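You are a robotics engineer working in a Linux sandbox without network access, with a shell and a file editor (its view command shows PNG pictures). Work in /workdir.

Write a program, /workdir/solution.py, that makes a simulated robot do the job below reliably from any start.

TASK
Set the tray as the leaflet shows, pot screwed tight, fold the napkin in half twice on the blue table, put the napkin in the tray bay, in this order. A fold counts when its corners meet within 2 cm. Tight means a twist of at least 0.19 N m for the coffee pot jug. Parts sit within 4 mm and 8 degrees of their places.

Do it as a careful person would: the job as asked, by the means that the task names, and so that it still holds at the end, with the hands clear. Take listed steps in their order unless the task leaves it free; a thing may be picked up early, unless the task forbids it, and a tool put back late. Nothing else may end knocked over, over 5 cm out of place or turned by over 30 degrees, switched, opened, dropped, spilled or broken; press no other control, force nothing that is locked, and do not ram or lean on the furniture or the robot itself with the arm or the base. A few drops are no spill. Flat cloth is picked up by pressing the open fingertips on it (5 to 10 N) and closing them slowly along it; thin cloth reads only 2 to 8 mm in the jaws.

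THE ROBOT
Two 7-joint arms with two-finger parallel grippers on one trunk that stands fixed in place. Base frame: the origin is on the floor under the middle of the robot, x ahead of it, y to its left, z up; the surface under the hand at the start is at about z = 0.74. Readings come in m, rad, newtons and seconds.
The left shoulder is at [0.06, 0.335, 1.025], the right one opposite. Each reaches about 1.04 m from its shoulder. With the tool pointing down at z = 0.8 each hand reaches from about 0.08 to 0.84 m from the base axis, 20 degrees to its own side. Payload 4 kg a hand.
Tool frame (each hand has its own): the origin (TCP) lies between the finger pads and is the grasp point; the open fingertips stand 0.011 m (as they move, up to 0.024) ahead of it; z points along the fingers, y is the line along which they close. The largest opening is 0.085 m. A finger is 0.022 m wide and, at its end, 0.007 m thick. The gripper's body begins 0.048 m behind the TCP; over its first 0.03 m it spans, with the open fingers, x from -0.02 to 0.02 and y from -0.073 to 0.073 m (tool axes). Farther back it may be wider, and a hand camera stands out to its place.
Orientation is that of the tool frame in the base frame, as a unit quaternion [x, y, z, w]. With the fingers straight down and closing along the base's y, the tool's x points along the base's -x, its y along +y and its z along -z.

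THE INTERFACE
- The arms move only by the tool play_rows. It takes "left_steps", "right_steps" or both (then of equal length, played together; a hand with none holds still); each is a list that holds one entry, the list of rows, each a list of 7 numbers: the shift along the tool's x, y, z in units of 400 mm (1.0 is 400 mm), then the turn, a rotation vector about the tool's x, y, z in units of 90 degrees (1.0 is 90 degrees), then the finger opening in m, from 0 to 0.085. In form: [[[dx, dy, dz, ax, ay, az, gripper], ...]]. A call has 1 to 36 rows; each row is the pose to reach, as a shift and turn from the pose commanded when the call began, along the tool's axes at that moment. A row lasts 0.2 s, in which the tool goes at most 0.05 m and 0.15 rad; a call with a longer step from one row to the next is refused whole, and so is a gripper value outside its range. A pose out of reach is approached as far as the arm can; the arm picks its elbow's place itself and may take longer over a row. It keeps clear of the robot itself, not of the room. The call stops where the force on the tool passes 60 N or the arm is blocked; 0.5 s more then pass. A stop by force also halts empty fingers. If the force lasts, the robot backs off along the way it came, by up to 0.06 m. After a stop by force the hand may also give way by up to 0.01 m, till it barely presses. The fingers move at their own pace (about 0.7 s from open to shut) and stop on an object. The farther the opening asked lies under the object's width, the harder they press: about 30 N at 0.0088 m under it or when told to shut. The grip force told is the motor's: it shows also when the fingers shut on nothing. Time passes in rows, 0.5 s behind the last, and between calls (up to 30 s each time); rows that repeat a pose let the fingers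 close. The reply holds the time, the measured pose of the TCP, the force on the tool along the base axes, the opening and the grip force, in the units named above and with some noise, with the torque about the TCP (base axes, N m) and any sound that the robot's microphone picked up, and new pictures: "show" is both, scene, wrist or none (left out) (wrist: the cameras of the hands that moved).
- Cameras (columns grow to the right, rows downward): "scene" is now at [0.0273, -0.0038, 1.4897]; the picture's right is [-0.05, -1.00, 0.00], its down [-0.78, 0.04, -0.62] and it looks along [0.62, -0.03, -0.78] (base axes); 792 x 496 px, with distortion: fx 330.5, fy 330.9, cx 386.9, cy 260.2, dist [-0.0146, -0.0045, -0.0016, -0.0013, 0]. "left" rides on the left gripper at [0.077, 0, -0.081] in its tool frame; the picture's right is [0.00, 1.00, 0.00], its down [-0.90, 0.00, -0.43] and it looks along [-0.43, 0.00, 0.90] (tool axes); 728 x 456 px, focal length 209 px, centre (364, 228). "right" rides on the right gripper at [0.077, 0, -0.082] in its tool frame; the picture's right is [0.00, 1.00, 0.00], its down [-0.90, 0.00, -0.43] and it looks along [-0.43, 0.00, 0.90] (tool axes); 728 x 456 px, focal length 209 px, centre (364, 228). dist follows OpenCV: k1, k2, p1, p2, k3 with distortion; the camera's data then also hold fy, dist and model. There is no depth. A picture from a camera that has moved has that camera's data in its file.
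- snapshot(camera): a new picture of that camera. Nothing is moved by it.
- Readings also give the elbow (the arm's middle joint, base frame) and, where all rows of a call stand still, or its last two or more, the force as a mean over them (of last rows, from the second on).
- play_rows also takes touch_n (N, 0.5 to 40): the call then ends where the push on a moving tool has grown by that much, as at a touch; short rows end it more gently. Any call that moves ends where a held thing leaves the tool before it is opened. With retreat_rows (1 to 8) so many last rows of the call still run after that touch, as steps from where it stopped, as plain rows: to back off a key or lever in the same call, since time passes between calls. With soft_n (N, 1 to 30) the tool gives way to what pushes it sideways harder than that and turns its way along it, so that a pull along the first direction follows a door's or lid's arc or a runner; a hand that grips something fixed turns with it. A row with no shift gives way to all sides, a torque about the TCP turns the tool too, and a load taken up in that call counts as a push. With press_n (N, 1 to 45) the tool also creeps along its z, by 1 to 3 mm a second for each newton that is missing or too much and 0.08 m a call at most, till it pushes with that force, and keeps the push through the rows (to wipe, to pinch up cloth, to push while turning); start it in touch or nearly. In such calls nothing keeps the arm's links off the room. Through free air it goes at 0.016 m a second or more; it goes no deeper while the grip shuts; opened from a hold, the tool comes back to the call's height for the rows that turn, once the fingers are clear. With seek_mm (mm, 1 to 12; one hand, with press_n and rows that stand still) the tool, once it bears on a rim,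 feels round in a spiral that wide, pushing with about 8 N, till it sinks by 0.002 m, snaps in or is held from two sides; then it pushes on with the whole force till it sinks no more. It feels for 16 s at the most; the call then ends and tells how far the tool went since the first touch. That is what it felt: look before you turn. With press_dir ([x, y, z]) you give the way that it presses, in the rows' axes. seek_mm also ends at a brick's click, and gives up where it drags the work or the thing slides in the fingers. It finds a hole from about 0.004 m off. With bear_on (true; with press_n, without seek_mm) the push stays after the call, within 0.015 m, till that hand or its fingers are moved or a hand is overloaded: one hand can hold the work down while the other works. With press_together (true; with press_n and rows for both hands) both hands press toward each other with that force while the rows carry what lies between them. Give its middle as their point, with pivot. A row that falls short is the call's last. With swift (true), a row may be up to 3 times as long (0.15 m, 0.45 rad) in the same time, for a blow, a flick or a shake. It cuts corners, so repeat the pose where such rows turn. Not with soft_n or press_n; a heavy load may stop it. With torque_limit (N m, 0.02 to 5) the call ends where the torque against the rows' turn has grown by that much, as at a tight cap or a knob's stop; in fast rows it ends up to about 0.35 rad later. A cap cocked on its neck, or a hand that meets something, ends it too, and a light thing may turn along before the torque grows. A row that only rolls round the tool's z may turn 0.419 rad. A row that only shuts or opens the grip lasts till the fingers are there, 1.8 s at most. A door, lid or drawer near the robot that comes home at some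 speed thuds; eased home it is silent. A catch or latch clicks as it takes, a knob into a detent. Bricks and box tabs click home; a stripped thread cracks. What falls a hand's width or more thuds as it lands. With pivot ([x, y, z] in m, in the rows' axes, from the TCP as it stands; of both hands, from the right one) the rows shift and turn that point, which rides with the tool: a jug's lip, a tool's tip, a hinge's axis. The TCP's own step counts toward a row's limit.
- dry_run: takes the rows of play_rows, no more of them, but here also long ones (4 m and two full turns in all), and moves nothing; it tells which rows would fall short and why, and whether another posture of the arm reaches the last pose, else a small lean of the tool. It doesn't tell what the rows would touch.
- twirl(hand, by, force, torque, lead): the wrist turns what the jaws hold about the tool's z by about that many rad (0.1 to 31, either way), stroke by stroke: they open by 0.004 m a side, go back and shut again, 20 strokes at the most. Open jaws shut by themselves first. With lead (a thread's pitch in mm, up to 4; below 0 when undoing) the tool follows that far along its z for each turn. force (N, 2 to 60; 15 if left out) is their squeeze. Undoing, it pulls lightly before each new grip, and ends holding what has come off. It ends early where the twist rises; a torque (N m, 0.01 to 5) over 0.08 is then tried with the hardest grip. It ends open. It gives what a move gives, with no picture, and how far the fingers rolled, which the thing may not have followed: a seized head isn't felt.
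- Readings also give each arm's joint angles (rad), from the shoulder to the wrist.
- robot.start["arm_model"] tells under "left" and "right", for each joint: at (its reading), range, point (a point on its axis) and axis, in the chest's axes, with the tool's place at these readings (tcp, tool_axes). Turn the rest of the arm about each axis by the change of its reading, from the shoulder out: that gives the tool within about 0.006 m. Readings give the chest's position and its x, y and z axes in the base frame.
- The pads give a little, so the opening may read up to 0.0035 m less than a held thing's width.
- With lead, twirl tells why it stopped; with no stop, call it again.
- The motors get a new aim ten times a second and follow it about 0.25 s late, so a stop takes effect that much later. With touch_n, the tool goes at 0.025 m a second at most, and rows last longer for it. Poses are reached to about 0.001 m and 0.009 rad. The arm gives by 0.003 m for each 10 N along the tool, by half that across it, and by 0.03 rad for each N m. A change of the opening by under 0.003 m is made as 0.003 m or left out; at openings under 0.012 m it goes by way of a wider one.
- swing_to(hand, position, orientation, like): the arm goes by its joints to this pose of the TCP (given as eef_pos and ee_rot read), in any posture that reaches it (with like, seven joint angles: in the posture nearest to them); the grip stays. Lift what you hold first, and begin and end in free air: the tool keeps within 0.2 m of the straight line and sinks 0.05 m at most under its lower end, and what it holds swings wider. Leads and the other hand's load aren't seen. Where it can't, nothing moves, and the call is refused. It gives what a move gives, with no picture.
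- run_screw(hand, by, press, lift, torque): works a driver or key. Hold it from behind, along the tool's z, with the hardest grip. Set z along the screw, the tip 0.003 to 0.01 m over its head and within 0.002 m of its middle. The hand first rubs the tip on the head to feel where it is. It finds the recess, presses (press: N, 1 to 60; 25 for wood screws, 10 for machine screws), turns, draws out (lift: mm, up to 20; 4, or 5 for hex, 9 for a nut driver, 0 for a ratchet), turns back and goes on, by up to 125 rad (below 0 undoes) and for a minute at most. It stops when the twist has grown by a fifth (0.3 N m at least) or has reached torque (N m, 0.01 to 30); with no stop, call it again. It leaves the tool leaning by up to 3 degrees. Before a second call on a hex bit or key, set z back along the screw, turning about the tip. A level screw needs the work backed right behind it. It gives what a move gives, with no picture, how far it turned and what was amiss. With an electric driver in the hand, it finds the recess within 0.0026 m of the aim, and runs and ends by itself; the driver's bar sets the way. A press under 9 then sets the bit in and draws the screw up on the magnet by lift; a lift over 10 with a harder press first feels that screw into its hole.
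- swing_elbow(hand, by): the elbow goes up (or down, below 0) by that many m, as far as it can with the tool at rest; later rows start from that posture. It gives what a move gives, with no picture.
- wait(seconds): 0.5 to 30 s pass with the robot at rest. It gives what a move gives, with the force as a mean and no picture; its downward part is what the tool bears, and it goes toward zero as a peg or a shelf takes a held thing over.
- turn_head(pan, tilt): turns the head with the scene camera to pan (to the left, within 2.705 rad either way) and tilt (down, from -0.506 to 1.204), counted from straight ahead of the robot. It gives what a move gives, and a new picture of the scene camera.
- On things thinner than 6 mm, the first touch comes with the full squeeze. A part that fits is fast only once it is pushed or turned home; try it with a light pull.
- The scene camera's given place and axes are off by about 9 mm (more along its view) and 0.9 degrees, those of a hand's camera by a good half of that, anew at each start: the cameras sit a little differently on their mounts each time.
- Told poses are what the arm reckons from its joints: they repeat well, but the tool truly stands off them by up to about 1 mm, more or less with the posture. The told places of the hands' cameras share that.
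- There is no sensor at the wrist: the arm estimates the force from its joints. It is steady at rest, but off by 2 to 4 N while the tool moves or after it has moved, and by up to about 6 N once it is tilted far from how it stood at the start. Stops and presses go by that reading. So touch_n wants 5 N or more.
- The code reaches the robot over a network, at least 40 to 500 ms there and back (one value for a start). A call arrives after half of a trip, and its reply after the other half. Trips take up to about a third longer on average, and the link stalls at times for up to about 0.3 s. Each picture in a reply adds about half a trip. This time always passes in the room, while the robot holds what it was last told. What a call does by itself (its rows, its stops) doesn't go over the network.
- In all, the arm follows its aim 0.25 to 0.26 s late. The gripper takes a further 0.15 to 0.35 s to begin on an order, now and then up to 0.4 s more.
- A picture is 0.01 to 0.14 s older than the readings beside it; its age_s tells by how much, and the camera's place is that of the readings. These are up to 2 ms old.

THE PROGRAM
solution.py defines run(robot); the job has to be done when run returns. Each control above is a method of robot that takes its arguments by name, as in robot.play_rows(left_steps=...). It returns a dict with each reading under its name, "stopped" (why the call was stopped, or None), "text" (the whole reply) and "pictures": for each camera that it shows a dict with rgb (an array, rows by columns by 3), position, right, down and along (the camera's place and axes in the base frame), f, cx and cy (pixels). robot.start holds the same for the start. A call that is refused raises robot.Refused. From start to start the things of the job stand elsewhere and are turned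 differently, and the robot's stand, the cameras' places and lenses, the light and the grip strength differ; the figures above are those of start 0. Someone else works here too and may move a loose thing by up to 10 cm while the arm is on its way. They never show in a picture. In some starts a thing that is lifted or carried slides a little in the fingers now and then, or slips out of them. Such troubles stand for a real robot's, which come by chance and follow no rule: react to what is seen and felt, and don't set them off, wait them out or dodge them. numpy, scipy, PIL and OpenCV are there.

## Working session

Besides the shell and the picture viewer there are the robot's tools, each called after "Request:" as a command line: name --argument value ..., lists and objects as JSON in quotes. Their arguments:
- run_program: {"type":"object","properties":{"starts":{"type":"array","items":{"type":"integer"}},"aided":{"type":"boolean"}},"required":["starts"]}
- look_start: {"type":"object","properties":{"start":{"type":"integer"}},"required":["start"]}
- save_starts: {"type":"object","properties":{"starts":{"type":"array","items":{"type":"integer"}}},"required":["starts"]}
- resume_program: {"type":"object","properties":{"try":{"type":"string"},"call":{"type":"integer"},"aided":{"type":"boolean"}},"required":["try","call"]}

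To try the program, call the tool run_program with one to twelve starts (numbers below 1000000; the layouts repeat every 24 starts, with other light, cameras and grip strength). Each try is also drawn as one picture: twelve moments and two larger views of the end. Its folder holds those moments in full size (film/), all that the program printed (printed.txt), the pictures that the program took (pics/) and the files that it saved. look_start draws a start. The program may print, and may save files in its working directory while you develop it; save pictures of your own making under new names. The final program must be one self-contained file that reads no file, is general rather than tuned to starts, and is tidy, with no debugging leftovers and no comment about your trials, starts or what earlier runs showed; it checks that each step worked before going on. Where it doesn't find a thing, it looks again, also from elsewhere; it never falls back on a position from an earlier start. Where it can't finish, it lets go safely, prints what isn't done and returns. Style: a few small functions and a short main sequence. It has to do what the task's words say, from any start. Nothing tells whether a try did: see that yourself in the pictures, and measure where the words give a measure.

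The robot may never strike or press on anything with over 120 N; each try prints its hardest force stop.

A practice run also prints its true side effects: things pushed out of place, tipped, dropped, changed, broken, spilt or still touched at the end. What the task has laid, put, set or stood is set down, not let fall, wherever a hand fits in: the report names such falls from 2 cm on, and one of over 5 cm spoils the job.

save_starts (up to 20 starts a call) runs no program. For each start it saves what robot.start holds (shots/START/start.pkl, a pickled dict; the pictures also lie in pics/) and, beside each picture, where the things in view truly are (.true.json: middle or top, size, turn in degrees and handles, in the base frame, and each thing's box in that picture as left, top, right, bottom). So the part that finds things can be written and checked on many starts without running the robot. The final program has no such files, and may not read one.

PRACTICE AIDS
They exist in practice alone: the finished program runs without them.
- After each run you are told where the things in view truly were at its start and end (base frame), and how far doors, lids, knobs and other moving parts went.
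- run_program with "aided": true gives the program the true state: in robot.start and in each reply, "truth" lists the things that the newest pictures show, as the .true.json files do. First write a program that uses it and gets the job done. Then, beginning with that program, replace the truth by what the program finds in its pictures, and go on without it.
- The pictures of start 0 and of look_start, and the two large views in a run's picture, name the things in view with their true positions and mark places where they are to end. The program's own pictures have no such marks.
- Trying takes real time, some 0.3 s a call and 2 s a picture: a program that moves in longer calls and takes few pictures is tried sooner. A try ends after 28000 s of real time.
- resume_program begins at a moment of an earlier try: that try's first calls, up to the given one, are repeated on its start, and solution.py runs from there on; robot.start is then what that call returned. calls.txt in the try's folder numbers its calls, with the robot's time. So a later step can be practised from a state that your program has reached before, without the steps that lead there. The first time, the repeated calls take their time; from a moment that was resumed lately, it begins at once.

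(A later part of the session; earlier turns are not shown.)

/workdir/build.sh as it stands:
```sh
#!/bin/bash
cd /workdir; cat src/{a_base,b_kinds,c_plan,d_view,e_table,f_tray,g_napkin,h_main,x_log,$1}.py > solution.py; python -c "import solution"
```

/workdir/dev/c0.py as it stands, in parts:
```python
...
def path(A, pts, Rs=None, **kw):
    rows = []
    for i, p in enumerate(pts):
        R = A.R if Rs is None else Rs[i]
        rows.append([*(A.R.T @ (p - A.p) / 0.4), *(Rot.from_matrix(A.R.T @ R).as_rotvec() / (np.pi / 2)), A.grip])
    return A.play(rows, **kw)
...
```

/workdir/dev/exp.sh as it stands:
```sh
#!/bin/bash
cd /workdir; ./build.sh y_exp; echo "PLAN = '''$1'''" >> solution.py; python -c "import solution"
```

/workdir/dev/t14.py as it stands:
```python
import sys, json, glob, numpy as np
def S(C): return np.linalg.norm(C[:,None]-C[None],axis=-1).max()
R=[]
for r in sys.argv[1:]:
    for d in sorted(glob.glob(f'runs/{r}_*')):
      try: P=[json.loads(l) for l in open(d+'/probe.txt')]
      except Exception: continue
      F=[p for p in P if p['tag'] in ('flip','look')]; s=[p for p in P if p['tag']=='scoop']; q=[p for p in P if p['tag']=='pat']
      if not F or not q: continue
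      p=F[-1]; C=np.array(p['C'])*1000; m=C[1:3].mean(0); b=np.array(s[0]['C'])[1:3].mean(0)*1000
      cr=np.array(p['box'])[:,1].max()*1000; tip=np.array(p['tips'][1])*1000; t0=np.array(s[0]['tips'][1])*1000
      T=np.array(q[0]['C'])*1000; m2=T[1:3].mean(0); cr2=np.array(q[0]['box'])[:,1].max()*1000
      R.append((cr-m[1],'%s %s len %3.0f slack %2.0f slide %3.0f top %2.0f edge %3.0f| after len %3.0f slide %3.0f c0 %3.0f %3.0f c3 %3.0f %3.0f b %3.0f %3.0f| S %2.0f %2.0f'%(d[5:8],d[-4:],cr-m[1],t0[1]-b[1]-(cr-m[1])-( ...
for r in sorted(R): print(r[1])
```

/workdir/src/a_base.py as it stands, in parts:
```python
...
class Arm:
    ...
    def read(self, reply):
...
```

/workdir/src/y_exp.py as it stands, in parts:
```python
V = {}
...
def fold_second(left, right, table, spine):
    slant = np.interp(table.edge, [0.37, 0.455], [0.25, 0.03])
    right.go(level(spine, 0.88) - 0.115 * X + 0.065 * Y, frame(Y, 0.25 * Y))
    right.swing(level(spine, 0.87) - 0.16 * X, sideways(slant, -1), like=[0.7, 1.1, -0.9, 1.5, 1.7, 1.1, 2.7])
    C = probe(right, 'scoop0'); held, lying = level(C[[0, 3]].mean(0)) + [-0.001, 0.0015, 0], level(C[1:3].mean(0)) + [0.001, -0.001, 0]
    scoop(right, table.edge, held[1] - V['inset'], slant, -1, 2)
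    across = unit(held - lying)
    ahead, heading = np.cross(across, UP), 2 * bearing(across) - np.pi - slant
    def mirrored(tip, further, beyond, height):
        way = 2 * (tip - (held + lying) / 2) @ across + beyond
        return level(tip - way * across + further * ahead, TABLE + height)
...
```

View /workdir/v/m.png

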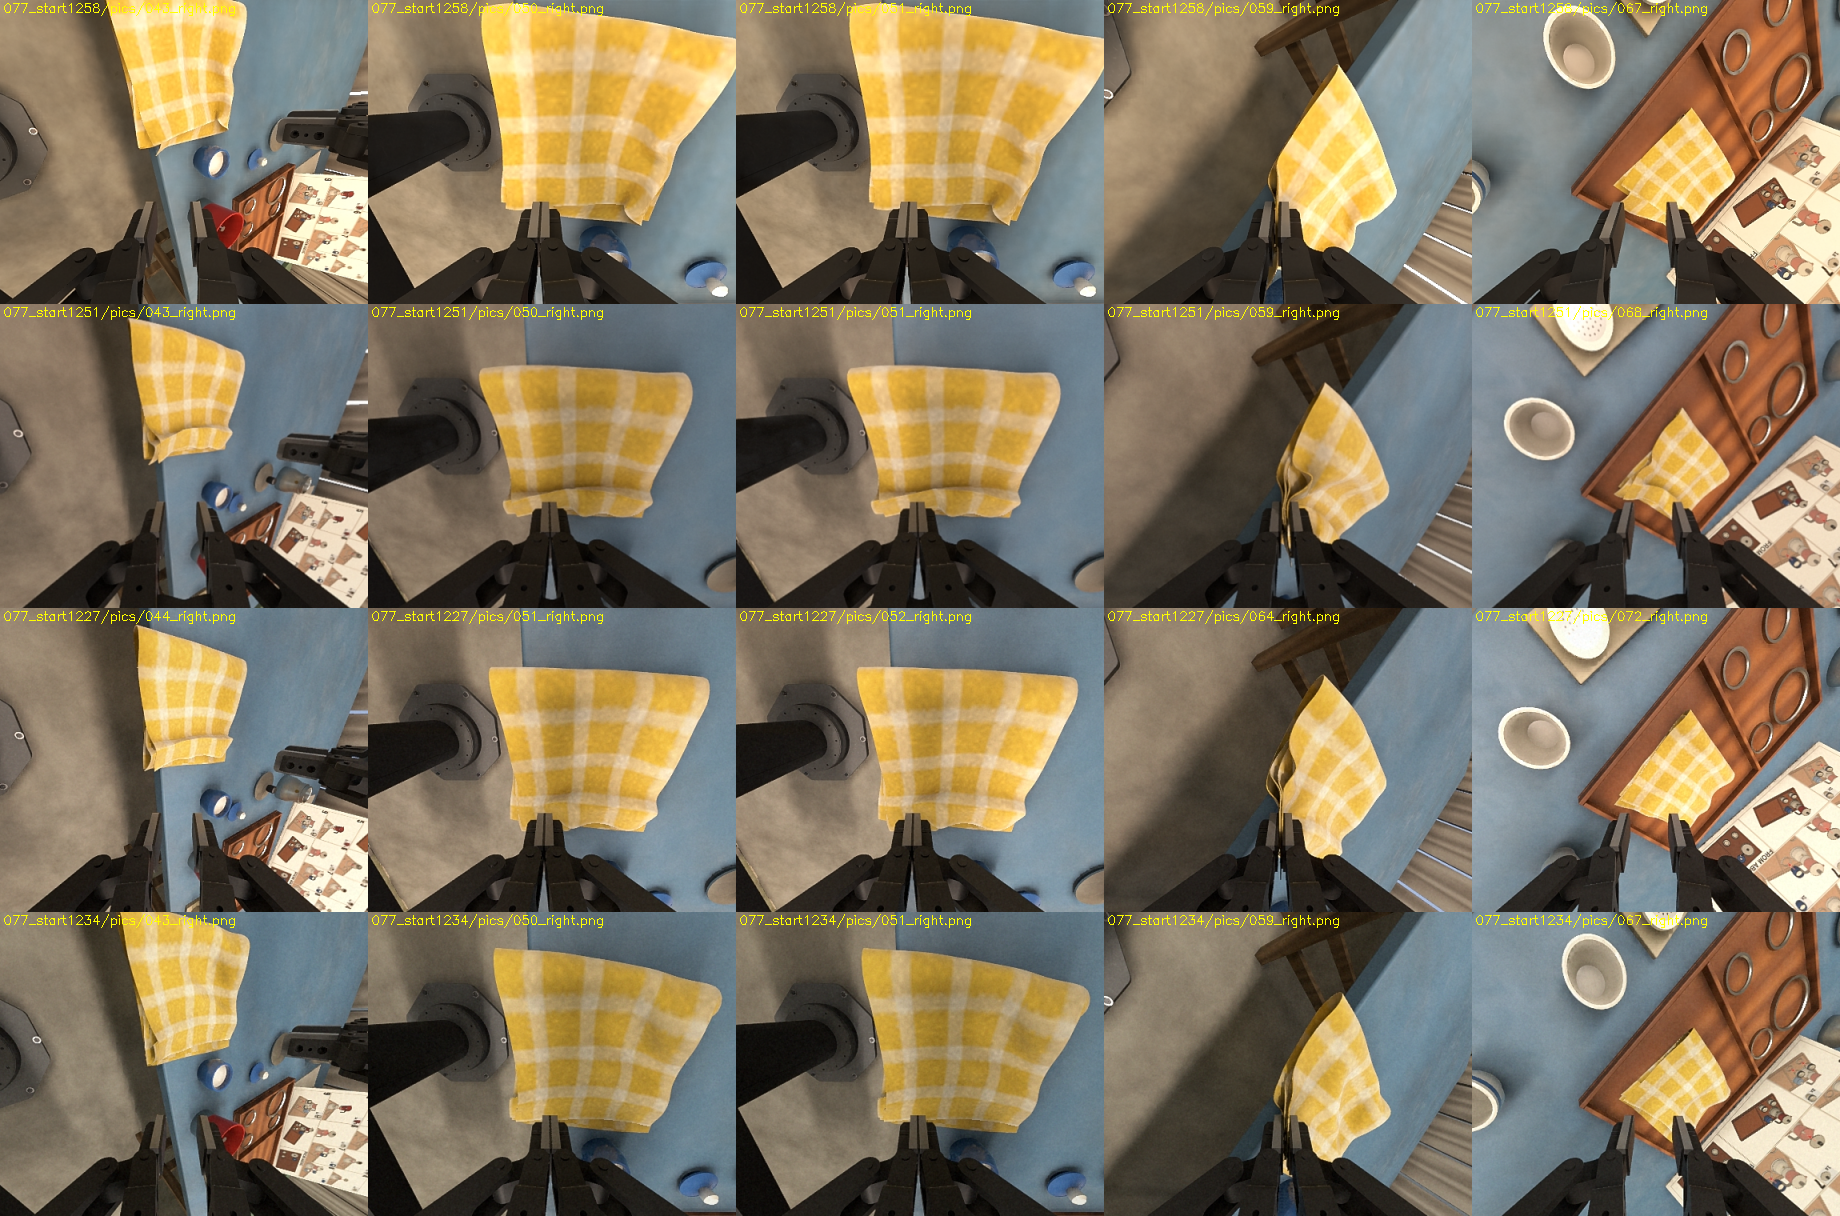

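```bash
cd /workdir
dev/exp.sh "T=[0,3,12,25,28,35,36]; V.update(bay=1, gone=(T,[0,.07,.24,.45,.62,.98,1]), rise=(T,[0,.04,.07,.08,.079,.004,0]), R=[.004,-.012,.026], L=[.001,-.006,.027], ex=[0,-0.045,-0.006,0.012,0,0], en=6)"
```

```text
(no output)
```

Request:
run_program --starts '[1203,1218,1210,1219,1205,1229,1227,1234,1243,1251,1253,1258]' --aided true

```text
start 1203: the program ran to its end; ended at 147 s after 57 calls; force stops 0; side effects: none; picture: runs/078_start1203/film.png
truly, at the start (base frame, m): coffee pot boiler middle [0.829, -0.126, 0.772], turned -115.0 degrees; coffee funnel middle [0.52, -0.388, 0.779], turned -96.0 degrees; filter gasket middle [0.512, -0.458, 0.762], turned -96.0 degrees; coffee pot lid middle [0.722, -0.093, 0.757], turned -93.0 degrees; demitasse middle [0.642, -0.683, 0.762], turned 11.0 degrees; demitasse middle [0.537, -0.553, 0.762], turned 161.0 degrees; blue sugar bowl middle [0.548, -0.074, 0.758], turned -85.0 degrees; sugar bowl lid middle [0.624, -0.128, 0.755], turned -107.0 degrees; coffee pot jug middle [0.529, -0.2, 0.775], turned 96.0 degrees; napkin middle [0.678, 0.186, 0.74], its own corners [[0.57, 0.38, 0.741], [0.487, 0.089, 0.741], [0.778, 0.0, 0.741], [0.86, 0.291, 0.742]], 100% lying open; blue table top [0.815, -0.15, 0.74], turned -90.0 degrees; tray bay top [0.72, -0.482, 0.745], turned -90.0 degrees; funnel rest middle [0.516, -0.423, 0.759], turned -96.0 degrees; coffee tray middle [0.72, -0.4, 0.75], turned -90.0 degrees
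truly, at the end (base frame, m): coffee pot boiler middle [0.829, -0.126, 0.772], turned -115.0 degrees; coffee funnel middle [0.52, -0.388, 0.779], turned -96.0 degrees; filter gasket middle [0.512, -0.458, 0.762], turned -96.0 degrees; coffee pot lid middle [0.722, -0.093, 0.757], turned -93.0 degrees; demitasse middle [0.642, -0.683, 0.762], turned 11.0 degrees; demitasse middle [0.537, -0.553, 0.762], turned 161.0 degrees; blue sugar bowl middle [0.548, -0.074, 0.758], turned -85.0 degrees; sugar bowl lid middle [0.624, -0.128, 0.755], turned -107.0 degrees; coffee pot jug middle [0.529, -0.2, 0.775], turned 96.0 degrees; napkin middle [0.718, -0.491, 0.753], its own corners [[0.652, -0.574, 0.747], [0.643, -0.557, 0.748], [0.65, -0.552, 0.747], [0.65, -0.558, 0.751]], 26% lying open; blue table top [0.815, -0.15, 0.74], turned -90.0 degrees; tray bay top [0.72, -0.482, 0.745], turned -90.0 degrees; coffee tray middle [0.72, -0.4, 0.75], turned -90.0 degrees; funnel rest middle [0.516, -0.423, 0.759], turned -96.0 degrees; coffee tray leaflet middle [0.999, -0.43, 0.873], turned -102.0 degrees

start 1218: the program ran to its end; ended at 166 s after 64 calls; force stops 0; side effects: none; picture: runs/078_start1218/film.png
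truly, at the start (base frame, m): coffee pot boiler middle [0.805, -0.078, 0.772], turned -114.0 degrees; coffee funnel middle [0.531, -0.25, 0.779], turned -102.0 degrees; filter gasket middle [0.516, -0.319, 0.762], turned -102.0 degrees; coffee pot lid middle [0.7, -0.08, 0.757], turned -90.0 degrees; demitasse middle [0.554, -0.439, 0.762], turned 45.0 degrees; demitasse middle [0.651, -0.594, 0.762], turned 28.0 degrees; blue sugar bowl middle [0.525, -0.021, 0.758], turned -159.0 degrees; sugar bowl lid middle [0.624, -0.097, 0.755], turned -89.0 degrees; coffee pot jug middle [0.518, -0.13, 0.775], turned -11.0 degrees; napkin middle [0.686, 0.198, 0.74], its own corners [[0.523, 0.349, 0.741], [0.535, 0.047, 0.741], [0.839, 0.053, 0.741], [0.827, 0.355, 0.742]], 100% lying open; blue table top [0.815, -0.1, 0.74], turned -90.0 degrees; tray bay top [0.72, -0.432, 0.745], turned -90.0 degrees; funnel rest middle [0.524, -0.284, 0.759], turned -102.0 degrees; coffee tray middle [0.72, -0.35, 0.75], turned -90.0 degrees
truly, at the end (base frame, m): coffee pot boiler middle [0.805, -0.078, 0.772], turned -114.0 degrees; coffee funnel middle [0.531, -0.25, 0.779], turned -102.0 degrees; filter gasket middle [0.516, -0.319, 0.762], turned -102.0 degrees; coffee pot lid middle [0.7, -0.08, 0.757], turned -90.0 degrees; demitasse middle [0.554, -0.439, 0.762], turned 45.0 degrees; demitasse middle [0.651, -0.594, 0.762], turned 28.0 degrees; blue sugar bowl middle [0.525, -0.021, 0.758], turned -159.0 degrees; sugar bowl lid middle [0.624, -0.097, 0.755], turned -89.0 degrees; coffee pot jug middle [0.518, -0.13, 0.775], turned -11.0 degrees; napkin middle [0.714, -0.449, 0.754], its own corners [[0.633, -0.522, 0.747], [0.637, -0.505, 0.747], [0.64, -0.506, 0.747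], [0.637, -0.511, 0.753]], 25% lying open; blue table top [0.815, -0.1, 0.74], turned -90.0 degrees; tray bay top [0.72, -0.432, 0.745], turned -90.0 degrees; coffee tray middle [0.72, -0.35, 0.75], turned -90.0 degrees; funnel rest middle [0.524, -0.284, 0.759], turned -102.0 degrees; coffee tray leaflet middle [1.01, -0.255, 0.873], turned -89.0 degrees

start 1210: the program ran to its end; ended at 156 s after 57 calls; force stops 0; side effects: none; picture: runs/078_start1210/film.png
truly, at the start (base frame, m): coffee pot boiler middle [0.891, -0.11, 0.772], turned -92.0 degrees; coffee funnel middle [0.482, -0.268, 0.779], turned -85.0 degrees; filter gasket middle [0.488, -0.338, 0.762], turned -85.0 degrees; coffee pot lid middle [0.698, -0.054, 0.757], turned -78.0 degrees; demitasse middle [0.488, -0.432, 0.762], turned -109.0 degrees; demitasse middle [0.472, -0.583, 0.762], turned 137.0 degrees; blue sugar bowl middle [0.481, -0.033, 0.758], turned -105.0 degrees; sugar bowl lid middle [0.615, -0.082, 0.755], turned -90.0 degrees; coffee pot jug middle [0.473, -0.139, 0.775], turned -22.0 degrees; napkin middle [0.696, 0.169, 0.74], its own corners [[0.542, 0.329, 0.741], [0.537, 0.027, 0.741], [0.84, 0.015, 0.741], [0.846, 0.317, 0.742]], 100% lying open; blue table top [0.765, -0.1, 0.74], turned -90.0 degrees; tray bay top [0.67, -0.432, 0.745], turned -90.0 degrees; funnel rest middle [0.485, -0.303, 0.759], turned -85.0 degrees; coffee tray middle [0.67, -0.35, 0.75], turned -90.0 degrees
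truly, at the end (base frame, m): coffee pot boiler middle [0.891, -0.11, 0.772], turned -92.0 degrees; coffee funnel middle [0.482, -0.268, 0.779], turned -85.0 degrees; filter gasket middle [0.488, -0.338, 0.762], turned -85.0 degrees; coffee pot lid middle [0.698, -0.054, 0.757], turned -78.0 degrees; demitasse middle [0.488, -0.432, 0.762], turned -109.0 degrees; demitasse middle [0.472, -0.583, 0.762], turned 137.0 degrees; blue sugar bowl middle [0.481, -0.033, 0.758], turned -105.0 degrees; sugar bowl lid middle [0.615, -0.082, 0.755], turned -90.0 degrees; coffee pot jug middle [0.473, -0.139, 0.775], turned -22.0 degrees; napkin middle [0.672, -0.444, 0.753], its own corners [[0.601, -0.516, 0.748], [0.592, -0.513, 0.748], [0.6, -0.514, 0.747], [0.606, -0.501, 0.75]], 26% lying open; blue table top [0.765, -0.1, 0.74], turned -90.0 degrees; tray bay top [0.67, -0.432, 0.745], turned -90.0 degrees; coffee tray middle [0.67, -0.35, 0.75], turned -90.0 degrees; funnel rest middle [0.485, -0.303, 0.759], turned -85.0 degrees; coffee tray leaflet middle [0.912, -0.403, 0.873], turned -88.0 degrees

start 1219: the program ran to its end; ended at 148 s after 57 calls; force stops 0; side effects: none; picture: runs/078_start1219/film.png
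truly, at the start (base frame, m): coffee pot boiler middle [0.836, -0.073, 0.772], turned -102.0 degrees; coffee funnel middle [0.496, -0.315, 0.779], turned -97.0 degrees; filter gasket middle [0.487, -0.384, 0.762], turned -97.0 degrees; coffee pot lid middle [0.714, -0.078, 0.757], turned -68.0 degrees; demitasse middle [0.477, -0.476, 0.762], turned 150.0 degrees; demitasse middle [0.616, -0.626, 0.762], turned 51.0 degrees; blue sugar bowl middle [0.471, -0.034, 0.758], turned -80.0 degrees; sugar bowl lid middle [0.579, -0.07, 0.755], turned -172.0 degrees; coffee pot jug middle [0.487, -0.141, 0.775], turned 89.0 degrees; napkin middle [0.606, 0.219, 0.74], its own corners [[0.447, 0.374, 0.741], [0.452, 0.071, 0.741], [0.755, 0.07, 0.741], [0.751, 0.372, 0.742]], 100% lying open; blue table top [0.765, -0.1, 0.74], turned -90.0 degrees; tray bay top [0.67, -0.432, 0.745], turned -90.0 degrees; funnel rest middle [0.491, -0.35, 0.759], turned -97.0 degrees; coffee tray middle [0.67, -0.35, 0.75], turned -90.0 degrees
truly, at the end (base frame, m): coffee pot boiler middle [0.836, -0.073, 0.772], turned -102.0 degrees; coffee funnel middle [0.496, -0.315, 0.779], turned -97.0 degrees; filter gasket middle [0.487, -0.384, 0.762], turned -97.0 degrees; coffee pot lid middle [0.714, -0.078, 0.757], turned -68.0 degrees; demitasse middle [0.477, -0.476, 0.762], turned 150.0 degrees; demitasse middle [0.616, -0.626, 0.762], turned 51.0 degrees; blue sugar bowl middle [0.471, -0.034, 0.758], turned -80.0 degrees; sugar bowl lid middle [0.579, -0.07, 0.755], turned -172.0 degrees; coffee pot jug middle [0.487, -0.141, 0.775], turned 89.0 degrees; napkin middle [0.667, -0.45, 0.75], its own corners [[0.589, -0.514, 0.748], [0.592, -0.514, 0.747], [0.602, -0.513, 0.747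], [0.597, -0.513, 0.754]], 26% lying open; blue table top [0.765, -0.1, 0.74], turned -90.0 degrees; tray bay top [0.67, -0.432, 0.745], turned -90.0 degrees; coffee tray middle [0.67, -0.35, 0.75], turned -90.0 degrees; funnel rest middle [0.491, -0.35, 0.759], turned -97.0 degrees

start 1205: the program ran to its end; ended at 140 s after 57 calls; force stops 0; side effects: none; picture: runs/078_start1205/film.png
truly, at the start (base frame, m): coffee pot boiler middle [0.7, -0.075, 0.772], turned -90.0 degrees; coffee funnel middle [0.425, -0.244, 0.779], turned -86.0 degrees; filter gasket middle [0.43, -0.314, 0.762], turned -86.0 degrees; coffee pot lid middle [0.603, -0.097, 0.757], turned -91.0 degrees; demitasse middle [0.455, -0.478, 0.762], turned -108.0 degrees; demitasse middle [0.472, -0.63, 0.762], turned 56.0 degrees; blue sugar bowl middle [0.847, -0.047, 0.758], turned 162.0 degrees; sugar bowl lid middle [0.548, -0.012, 0.755], turned -84.0 degrees; coffee pot jug middle [0.41, -0.106, 0.775], turned 100.0 degrees; napkin middle [0.571, 0.205, 0.74], its own corners [[0.374, 0.306, 0.741], [0.467, 0.019, 0.741], [0.758, 0.107, 0.741], [0.664, 0.394, 0.742]], 100% lying open; blue table top [0.715, -0.1, 0.74], turned -90.0 degrees; tray bay top [0.62, -0.432, 0.745], turned -90.0 degrees; coffee tray middle [0.62, -0.35, 0.75], turned -90.0 degrees; funnel rest middle [0.427, -0.279, 0.759], turned -86.0 degrees; coffee tray leaflet middle [0.889, -0.34, 0.873], turned -96.0 degrees
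truly, at the end (base frame, m): coffee pot boiler middle [0.7, -0.075, 0.772], turned -90.0 degrees; coffee funnel middle [0.425, -0.244, 0.779], turned -86.0 degrees; filter gasket middle [0.43, -0.314, 0.762], turned -86.0 degrees; coffee pot lid middle [0.603, -0.097, 0.757], turned -91.0 degrees; demitasse middle [0.455, -0.478, 0.762], turned -108.0 degrees; demitasse middle [0.472, -0.63, 0.762], turned 56.0 degrees; blue sugar bowl middle [0.847, -0.047, 0.758], turned 162.0 degrees; sugar bowl lid middle [0.548, -0.012, 0.755], turned -84.0 degrees; coffee pot jug middle [0.41, -0.106, 0.775], turned 100.0 degrees; napkin middle [0.62, -0.445, 0.75], its own corners [[0.542, -0.511, 0.748], [0.544, -0.513, 0.747], [0.553, -0.513, 0.747], [0.55, -0.503, 0.752]], 26% lying open; blue table top [0.715, -0.1, 0.74], turned -90.0 degrees; tray bay top [0.62, -0.432, 0.745], turned -90.0 degrees; coffee tray middle [0.62, -0.35, 0.75], turned -90.0 degrees; funnel rest middle [0.427, -0.279, 0.759], turned -86.0 degrees; coffee tray leaflet middle [0.889, -0.34, 0.873], turned -96.0 degrees

start 1229: the program ran to its end; ended at 145 s after 57 calls; force stops 0; side effects: none; picture: runs/078_start1229/film.png
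truly, at the start (base frame, m): coffee pot boiler middle [0.7, -0.075, 0.772], turned -90.0 degrees; coffee funnel middle [0.425, -0.244, 0.779], turned -86.0 degrees; filter gasket middle [0.43, -0.314, 0.762], turned -86.0 degrees; coffee pot lid middle [0.603, -0.097, 0.757], turned -91.0 degrees; demitasse middle [0.455, -0.478, 0.762], turned -108.0 degrees; demitasse middle [0.472, -0.629, 0.762], turned 56.0 degrees; blue sugar bowl middle [0.847, -0.047, 0.758], turned 162.0 degrees; sugar bowl lid middle [0.548, -0.012, 0.755], turned -84.0 degrees; coffee pot jug middle [0.41, -0.106, 0.775], turned 100.0 degrees; napkin middle [0.571, 0.205, 0.74], its own corners [[0.374, 0.306, 0.741], [0.467, 0.019, 0.741], [0.758, 0.108, 0.741], [0.664, 0.395, 0.742]], 100% lying open; blue table top [0.715, -0.1, 0.74], turned -90.0 degrees; tray bay top [0.62, -0.432, 0.745], turned -90.0 degrees; coffee tray middle [0.62, -0.35, 0.75], turned -90.0 degrees; funnel rest middle [0.427, -0.279, 0.759], turned -86.0 degrees; coffee tray leaflet middle [0.889, -0.34, 0.873], turned -96.0 degrees
truly, at the end (base frame, m): coffee pot boiler middle [0.7, -0.075, 0.772], turned -90.0 degrees; coffee funnel middle [0.425, -0.244, 0.779], turned -86.0 degrees; filter gasket middle [0.43, -0.314, 0.762], turned -86.0 degrees; coffee pot lid middle [0.603, -0.097, 0.757], turned -91.0 degrees; demitasse middle [0.455, -0.478, 0.762], turned -108.0 degrees; demitasse middle [0.472, -0.629, 0.762], turned 56.0 degrees; blue sugar bowl middle [0.847, -0.047, 0.758], turned 162.0 degrees; sugar bowl lid middle [0.548, -0.012, 0.755], turned -84.0 degrees; coffee pot jug middle [0.41, -0.106, 0.775], turned 100.0 degrees; napkin middle [0.616, -0.447, 0.752], its own corners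 [[0.539, -0.514, 0.749], [0.539, -0.512, 0.747], [0.543, -0.512, 0.747], [0.549, -0.503, 0.751]], 26% lying open; blue table top [0.715, -0.1, 0.74], turned -90.0 degrees; tray bay top [0.62, -0.432, 0.745], turned -90.0 degrees; coffee tray middle [0.62, -0.35, 0.75], turned -90.0 degrees; funnel rest middle [0.427, -0.279, 0.759], turned -86.0 degrees; coffee tray leaflet middle [0.889, -0.34, 0.873], turned -96.0 degrees

start 1227: the program ran to its end; ended at 148 s after 57 calls; force stops 0; side effects: none; picture: runs/078_start1227/film.png
truly, at the start (base frame, m): coffee pot boiler middle [0.829, -0.126, 0.772], turned -115.0 degrees; coffee funnel middle [0.52, -0.388, 0.779], turned -96.0 degrees; filter gasket middle [0.512, -0.458, 0.762], turned -96.0 degrees; coffee pot lid middle [0.722, -0.093, 0.757], turned -93.0 degrees; demitasse middle [0.642, -0.683, 0.762], turned 11.0 degrees; demitasse middle [0.537, -0.553, 0.762], turned 161.0 degrees; blue sugar bowl middle [0.548, -0.074, 0.758], turned -85.0 degrees; sugar bowl lid middle [0.624, -0.128, 0.755], turned -107.0 degrees; coffee pot jug middle [0.529, -0.2, 0.775], turned 96.0 degrees; napkin middle [0.678, 0.186, 0.74], its own corners [[0.57, 0.38, 0.741], [0.487, 0.089, 0.741], [0.778, 0.0, 0.741], [0.86, 0.291, 0.742]], 100% lying open; blue table top [0.815, -0.15, 0.74], turned -90.0 degrees; tray bay top [0.72, -0.482, 0.745], turned -90.0 degrees; funnel rest middle [0.516, -0.423, 0.759], turned -96.0 degrees; coffee tray middle [0.72, -0.4, 0.75], turned -90.0 degrees
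truly, at the end (base frame, m): coffee pot boiler middle [0.829, -0.126, 0.772], turned -115.0 degrees; coffee funnel middle [0.52, -0.388, 0.779], turned -96.0 degrees; filter gasket middle [0.512, -0.458, 0.762], turned -96.0 degrees; coffee pot lid middle [0.722, -0.093, 0.757], turned -93.0 degrees; demitasse middle [0.642, -0.683, 0.762], turned 11.0 degrees; demitasse middle [0.537, -0.553, 0.762], turned 161.0 degrees; blue sugar bowl middle [0.548, -0.074, 0.758], turned -85.0 degrees; sugar bowl lid middle [0.624, -0.128, 0.755], turned -107.0 degrees; coffee pot jug middle [0.529, -0.2, 0.775], turned 96.0 degrees; napkin middle [0.715, -0.503, 0.756], its own corners [[0.636, -0.554, 0.75], [0.644, -0.565, 0.748], [0.65, -0.562, 0.747], [0.644, -0.542, 0.755]], 23% lying open; blue table top [0.815, -0.15, 0.74], turned -90.0 degrees; tray bay top [0.72, -0.482, 0.745], turned -90.0 degrees; coffee tray middle [0.72, -0.4, 0.75], turned -90.0 degrees; funnel rest middle [0.516, -0.423, 0.759], turned -96.0 degrees; coffee tray leaflet middle [0.999, -0.43, 0.873], turned -102.0 degrees

start 1234: the program ran to its end; ended at 139 s after 57 calls; force stops 0; side effects: none; picture: runs/078_start1234/film.png
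truly, at the start (base frame, m): coffee pot boiler middle [0.891, -0.11, 0.772], turned -92.0 degrees; coffee funnel middle [0.482, -0.268, 0.779], turned -85.0 degrees; filter gasket middle [0.488, -0.338, 0.762], turned -85.0 degrees; coffee pot lid middle [0.698, -0.054, 0.757], turned -78.0 degrees; demitasse middle [0.488, -0.432, 0.762], turned -109.0 degrees; demitasse middle [0.472, -0.583, 0.762], turned 137.0 degrees; blue sugar bowl middle [0.481, -0.033, 0.758], turned -105.0 degrees; sugar bowl lid middle [0.615, -0.082, 0.755], turned -90.0 degrees; coffee pot jug middle [0.473, -0.139, 0.775], turned -22.0 degrees; napkin middle [0.696, 0.169, 0.74], its own corners [[0.542, 0.329, 0.741], [0.537, 0.027, 0.741], [0.84, 0.015, 0.741], [0.846, 0.317, 0.742]], 100% lying open; blue table top [0.765, -0.1, 0.74], turned -90.0 degrees; tray bay top [0.67, -0.432, 0.745], turned -90.0 degrees; coffee tray middle [0.67, -0.35, 0.75], turned -90.0 degrees; funnel rest middle [0.485, -0.303, 0.759], turned -85.0 degrees; coffee tray leaflet middle [0.912, -0.403, 0.873], turned -88.0 degrees
truly, at the end (base frame, m): coffee pot boiler middle [0.891, -0.11, 0.772], turned -92.0 degrees; coffee funnel middle [0.482, -0.268, 0.779], turned -85.0 degrees; filter gasket middle [0.488, -0.338, 0.762], turned -85.0 degrees; coffee pot lid middle [0.698, -0.054, 0.757], turned -78.0 degrees; demitasse middle [0.488, -0.432, 0.762], turned -109.0 degrees; demitasse middle [0.472, -0.583, 0.762], turned 137.0 degrees; blue sugar bowl middle [0.481, -0.033, 0.758], turned -105.0 degrees; sugar bowl lid middle [0.615, -0.082, 0.755], turned -90.0 degrees; coffee pot jug middle [0.473, -0.139, 0.775], turned -22.0 degrees; napkin middle [0.664, -0.445, 0.752], its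 own corners [[0.589, -0.509, 0.747], [0.595, -0.515, 0.747], [0.603, -0.511, 0.747], [0.597, -0.506, 0.751]], 26% lying open; blue table top [0.765, -0.1, 0.74], turned -90.0 degrees; tray bay top [0.67, -0.432, 0.745], turned -90.0 degrees; coffee tray middle [0.67, -0.35, 0.75], turned -90.0 degrees; funnel rest middle [0.485, -0.303, 0.759], turned -85.0 degrees; coffee tray leaflet middle [0.912, -0.403, 0.873], turned -88.0 degrees

start 1243: the program ran to its end; ended at 147 s after 57 calls; force stops 0; side effects: none; picture: runs/078_start1243/film.png
truly, at the start (base frame, m): coffee pot boiler middle [0.836, -0.073, 0.772], turned -102.0 degrees; coffee funnel middle [0.496, -0.315, 0.779], turned -97.0 degrees; filter gasket middle [0.487, -0.384, 0.762], turned -97.0 degrees; coffee pot lid middle [0.714, -0.078, 0.757], turned -68.0 degrees; demitasse middle [0.477, -0.476, 0.762], turned 150.0 degrees; demitasse middle [0.616, -0.626, 0.762], turned 51.0 degrees; blue sugar bowl middle [0.471, -0.034, 0.758], turned -80.0 degrees; sugar bowl lid middle [0.579, -0.07, 0.755], turned -172.0 degrees; coffee pot jug middle [0.487, -0.141, 0.775], turned 89.0 degrees; napkin middle [0.606, 0.219, 0.74], its own corners [[0.447, 0.374, 0.741], [0.452, 0.071, 0.741], [0.755, 0.07, 0.741], [0.751, 0.372, 0.742]], 100% lying open; blue table top [0.765, -0.1, 0.74], turned -90.0 degrees; tray bay top [0.67, -0.432, 0.745], turned -90.0 degrees; funnel rest middle [0.491, -0.35, 0.759], turned -97.0 degrees; coffee tray middle [0.67, -0.35, 0.75], turned -90.0 degrees
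truly, at the end (base frame, m): coffee pot boiler middle [0.836, -0.073, 0.772], turned -102.0 degrees; coffee funnel middle [0.496, -0.315, 0.779], turned -97.0 degrees; filter gasket middle [0.487, -0.384, 0.762], turned -97.0 degrees; coffee pot lid middle [0.714, -0.078, 0.757], turned -68.0 degrees; demitasse middle [0.477, -0.476, 0.762], turned 150.0 degrees; demitasse middle [0.616, -0.626, 0.762], turned 51.0 degrees; blue sugar bowl middle [0.471, -0.034, 0.758], turned -80.0 degrees; sugar bowl lid middle [0.579, -0.07, 0.755], turned -172.0 degrees; coffee pot jug middle [0.487, -0.141, 0.775], turned 89.0 degrees; napkin middle [0.67, -0.452, 0.75], its own corners [[0.586, -0.513, 0.748], [0.595, -0.514, 0.748], [0.604, -0.512, 0.747], [0.597, -0.513, 0.751]], 25% lying open; blue table top [0.765, -0.1, 0.74], turned -90.0 degrees; tray bay top [0.67, -0.432, 0.745], turned -90.0 degrees; coffee tray middle [0.67, -0.35, 0.75], turned -90.0 degrees; funnel rest middle [0.491, -0.35, 0.759], turned -97.0 degrees

start 1251: the program ran to its end; ended at 148 s after 57 calls; force stops 0; side effects: none; picture: runs/078_start1251/film.png
truly, at the start (base frame, m): coffee pot boiler middle [0.829, -0.126, 0.772], turned -115.0 degrees; coffee funnel middle [0.52, -0.388, 0.779], turned -96.0 degrees; filter gasket middle [0.512, -0.458, 0.762], turned -96.0 degrees; coffee pot lid middle [0.722, -0.093, 0.757], turned -93.0 degrees; demitasse middle [0.642, -0.683, 0.762], turned 11.0 degrees; demitasse middle [0.537, -0.553, 0.762], turned 161.0 degrees; blue sugar bowl middle [0.548, -0.074, 0.758], turned -85.0 degrees; sugar bowl lid middle [0.624, -0.128, 0.755], turned -107.0 degrees; coffee pot jug middle [0.529, -0.2, 0.775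], turned 96.0 degrees; napkin middle [0.678, 0.186, 0.74], its own corners [[0.57, 0.38, 0.741], [0.487, 0.089, 0.741], [0.778, 0.0, 0.741], [0.86, 0.291, 0.742]], 100% lying open; blue table top [0.815, -0.15, 0.74], turned -90.0 degrees; tray bay top [0.72, -0.482, 0.745], turned -90.0 degrees; funnel rest middle [0.516, -0.423, 0.759], turned -96.0 degrees; coffee tray middle [0.72, -0.4, 0.75], turned -90.0 degrees
truly, at the end (base frame, m): coffee pot boiler middle [0.829, -0.126, 0.772], turned -115.0 degrees; coffee funnel middle [0.52, -0.388, 0.779], turned -96.0 degrees; filter gasket middle [0.512, -0.458, 0.762], turned -96.0 degrees; coffee pot lid middle [0.722, -0.093, 0.757], turned -93.0 degrees; demitasse middle [0.642, -0.683, 0.762], turned 11.0 degrees; demitasse middle [0.537, -0.553, 0.762], turned 161.0 degrees; blue sugar bowl middle [0.548, -0.074, 0.758], turned -85.0 degrees; sugar bowl lid middle [0.624, -0.128, 0.755], turned -107.0 degrees; coffee pot jug middle [0.529, -0.2, 0.775], turned 96.0 degrees; napkin middle [0.717, -0.501, 0.751], its own corners [[0.634, -0.563, 0.747], [0.644, -0.564, 0.748], [0.651, -0.561, 0.747], [0.643, -0.559, 0.754]], 25% lying open; blue table top [0.815, -0.15, 0.74], turned -90.0 degrees; tray bay top [0.72, -0.482, 0.745], turned -90.0 degrees; coffee tray middle [0.72, -0.4, 0.75], turned -90.0 degrees; funnel rest middle [0.516, -0.423, 0.759], turned -96.0 degrees; coffee tray leaflet middle [0.999, -0.43, 0.873], turned -102.0 degrees

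start 1253: the program ran to its end; ended at 153 s after 57 calls; force stops 0; side effects: none; picture: runs/078_start1253/film.png
truly, at the start (base frame, m): coffee pot boiler middle [0.7, -0.075, 0.772], turned -90.0 degrees; coffee funnel middle [0.425, -0.244, 0.779], turned -86.0 degrees; filter gasket middle [0.43, -0.314, 0.762], turned -86.0 degrees; coffee pot lid middle [0.603, -0.097, 0.757], turned -91.0 degrees; demitasse middle [0.455, -0.478, 0.762], turned -108.0 degrees; demitasse middle [0.472, -0.63, 0.762], turned 56.0 degrees; blue sugar bowl middle [0.847, -0.047, 0.758], turned 162.0 degrees; sugar bowl lid middle [0.548, -0.012, 0.755], turned -84.0 degrees; coffee pot jug middle [0.41, -0.106, 0.775], turned 100.0 degrees; napkin middle [0.571, 0.205, 0.74], its own corners [[0.374, 0.306, 0.741], [0.467, 0.019, 0.741], [0.758, 0.107, 0.741], [0.664, 0.394, 0.742]], 100% lying open; blue table top [0.715, -0.1, 0.74], turned -90.0 degrees; tray bay top [0.62, -0.432, 0.745], turned -90.0 degrees; coffee tray middle [0.62, -0.35, 0.75], turned -90.0 degrees; funnel rest middle [0.427, -0.279, 0.759], turned -86.0 degrees; coffee tray leaflet middle [0.889, -0.34, 0.873], turned -96.0 degrees
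truly, at the end (base frame, m): coffee pot boiler middle [0.7, -0.075, 0.772], turned -90.0 degrees; coffee funnel middle [0.425, -0.244, 0.779], turned -86.0 degrees; filter gasket middle [0.43, -0.314, 0.762], turned -86.0 degrees; coffee pot lid middle [0.603, -0.097, 0.757], turned -91.0 degrees; demitasse middle [0.455, -0.478, 0.762], turned -108.0 degrees; demitasse middle [0.472, -0.63, 0.762], turned 56.0 degrees; blue sugar bowl middle [0.847, -0.047, 0.758], turned 162.0 degrees; sugar bowl lid middle [0.548, -0.012, 0.755], turned -84.0 degrees; coffee pot jug middle [0.41, -0.106, 0.775], turned 100.0 degrees; napkin middle [0.613, -0.442, 0.753], its own corners [[0.539, -0.519, 0.748], [0.546, -0.52, 0.748], [0.552, -0.517, 0.747], [0.544, -0.501, 0.754]], 25% lying open; blue table top [0.715, -0.1, 0.74], turned -90.0 degrees; tray bay top [0.62, -0.432, 0.745], turned -90.0 degrees; coffee tray middle [0.62, -0.35, 0.75], turned -90.0 degrees; funnel rest middle [0.427, -0.279, 0.759], turned -86.0 degrees; coffee tray leaflet middle [0.889, -0.34, 0.873], turned -96.0 degrees

start 1258: the program ran to its end; ended at 140 s after 57 calls; force stops 0; side effects: none; picture: runs/078_start1258/film.png
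truly, at the start (base frame, m): coffee pot boiler middle [0.891, -0.11, 0.772], turned -92.0 degrees; coffee funnel middle [0.482, -0.268, 0.779], turned -85.0 degrees; filter gasket middle [0.488, -0.338, 0.762], turned -85.0 degrees; coffee pot lid middle [0.698, -0.054, 0.757], turned -78.0 degrees; demitasse middle [0.488, -0.432, 0.762], turned -109.0 degrees; demitasse middle [0.472, -0.583, 0.762], turned 137.0 degrees; blue sugar bowl middle [0.481, -0.033, 0.758], turned -105.0 degrees; sugar bowl lid middle [0.615, -0.082, 0.755], turned -90.0 degrees; coffee pot jug middle [0.473, -0.139, 0.775], turned -22.0 degrees; napkin middle [0.696, 0.169, 0.74], its own corners [[0.542, 0.329, 0.741], [0.537, 0.027, 0.741], [0.84, 0.015, 0.741], [0.846, 0.317, 0.742]], 100% lying open; blue table top [0.765, -0.1, 0.74], turned -90.0 degrees; tray bay top [0.67, -0.432, 0.745], turned -90.0 degrees; funnel rest middle [0.485, -0.303, 0.759], turned -85.0 degrees; coffee tray middle [0.67, -0.35, 0.75], turned -90.0 degrees; coffee tray leaflet middle [0.912, -0.403, 0.873], turned -88.0 degrees
truly, at the end (base frame, m): coffee pot boiler middle [0.891, -0.11, 0.772], turned -92.0 degrees; coffee funnel middle [0.482, -0.268, 0.779], turned -85.0 degrees; filter gasket middle [0.488, -0.338, 0.762], turned -85.0 degrees; coffee pot lid middle [0.698, -0.054, 0.757], turned -78.0 degrees; demitasse middle [0.488, -0.432, 0.762], turned -109.0 degrees; demitasse middle [0.472, -0.583, 0.762], turned 137.0 degrees; blue sugar bowl middle [0.481, -0.033, 0.758], turned -105.0 degrees; sugar bowl lid middle [0.615, -0.082, 0.755], turned -90.0 degrees; coffee pot jug middle [0.473, -0.139, 0.775], turned -22.0 degrees; napkin middle [0.658, -0.438, 0.752], its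 own corners [[0.596, -0.523, 0.747], [0.592, -0.516, 0.747], [0.599, -0.511, 0.747], [0.594, -0.504, 0.751]], 25% lying open; blue table top [0.765, -0.1, 0.74], turned -90.0 degrees; tray bay top [0.67, -0.432, 0.745], turned -90.0 degrees; coffee tray middle [0.67, -0.35, 0.75], turned -90.0 degrees; funnel rest middle [0.485, -0.303, 0.759], turned -85.0 degrees; coffee tray leaflet middle [0.912, -0.403, 0.873], turned -88.0 degrees
```

```bash
cd /workdir && python dev/t14.py 078
```

```text
078 1218 len 134 slack 45 slide   1 top 53 edge 454| after len 134 slide   0 c0   0 -17 c3   4 -11 b  -3   4| S 20 17
078 1203 len 134 slack 47 slide  -1 top 53 edge 454| after len 140 slide   0 c0  10 -16 c3   7  -4 b  -4   4| S 22 22
078 1219 len 140 slack 32 slide   2 top 51 edge 404| after len 142 slide   0 c0  -4   0 c3   4   4 b  -7   5| S 14 13
078 1227 len 142 slack 28 slide   0 top 52 edge 454| after len 146 slide   0 c0  -6  10 c3   6   6 b  -2   3| S 16 24
078 1251 len 144 slack 22 slide   4 top 53 edge 454| after len 146 slide   0 c0 -10   4 c3   2   8 b  -3   5| S 14 17
078 1210 len 146 slack 18 slide   6 top 47 edge 404| after len 148 slide   0 c0   8   6 c3  12  14 b  -5   7| S 21 19
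078 1234 len 146 slack 28 slide  -6 top 48 edge 404| after len 148 slide   0 c0  -5   6 c3   4   8 b  -6   3| S 16 14
078 1243 len 146 slack 18 slide   4 top 48 edge 404| after len 146 slide   0 c0 -10   4 c3   4   2 b  -5   3| S 15 18
078 1258 len 146 slack 23 slide  -2 top 53 edge 404| after len 146 slide  -0 c0   4  -8 c3   2   9 b  -3   2| S 18 20
078 1229 len 148 slack 14 slide   4 top 47 edge 354| after len 148 slide   0 c0  -0   4 c3  10  10 b  -3   5| S 19 15
078 1205 len 148 slack 17 slide   1 top 48 edge 354| after len 150 slide   0 c0  -2  14 c3   4  12 b  -3   5| S 21 13
078 1253 len 150 slack 18 slide  -3 top 50 edge 354| after len 150 slide   0 c0  -4   4 c3   2  12 b  -3   3| S 17 20
```

```bash
cd /workdir
python - <<'EOF'
s=open('/workdir/src/y_exp.py').read()
s=s.replace("    slant = np.interp(table.edge, [0.37, 0.455], [0.25, 0.03])\n","    slant = V.get('slant') or np.interp(table.edge, [0.37, 0.455], [0.25, 0.03])\n")
open('/workdir/src/y_exp.py','w').write(s)
s=open('/workdir/dev/t14.py').read()
s=s.replace("S(np.array(q[-1]['C'])*1000))))","S(np.array(q[-1]['C'])*1000))+' '+' '.join(str(p['V'].get(k)) for k in os.environ.get('K','').split())))").replace("import sys,","import os, sys,")
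open('/workdir/dev/t14.py','w').write(s)
EOF
dev/exp.sh "T=[0,3,12,25,28,33,35,36]; V.update(bay=1, slant=pick(.25,.37), gone=(T,[0,.07,.24,.45,.62,.944,.98,1]), rise=(T,[0,.04,.073,.087,.087,.018,.009,0]), R=[.004,-.002,.015], L=[.001,.004,.016])"
```

```text
(no output)
```

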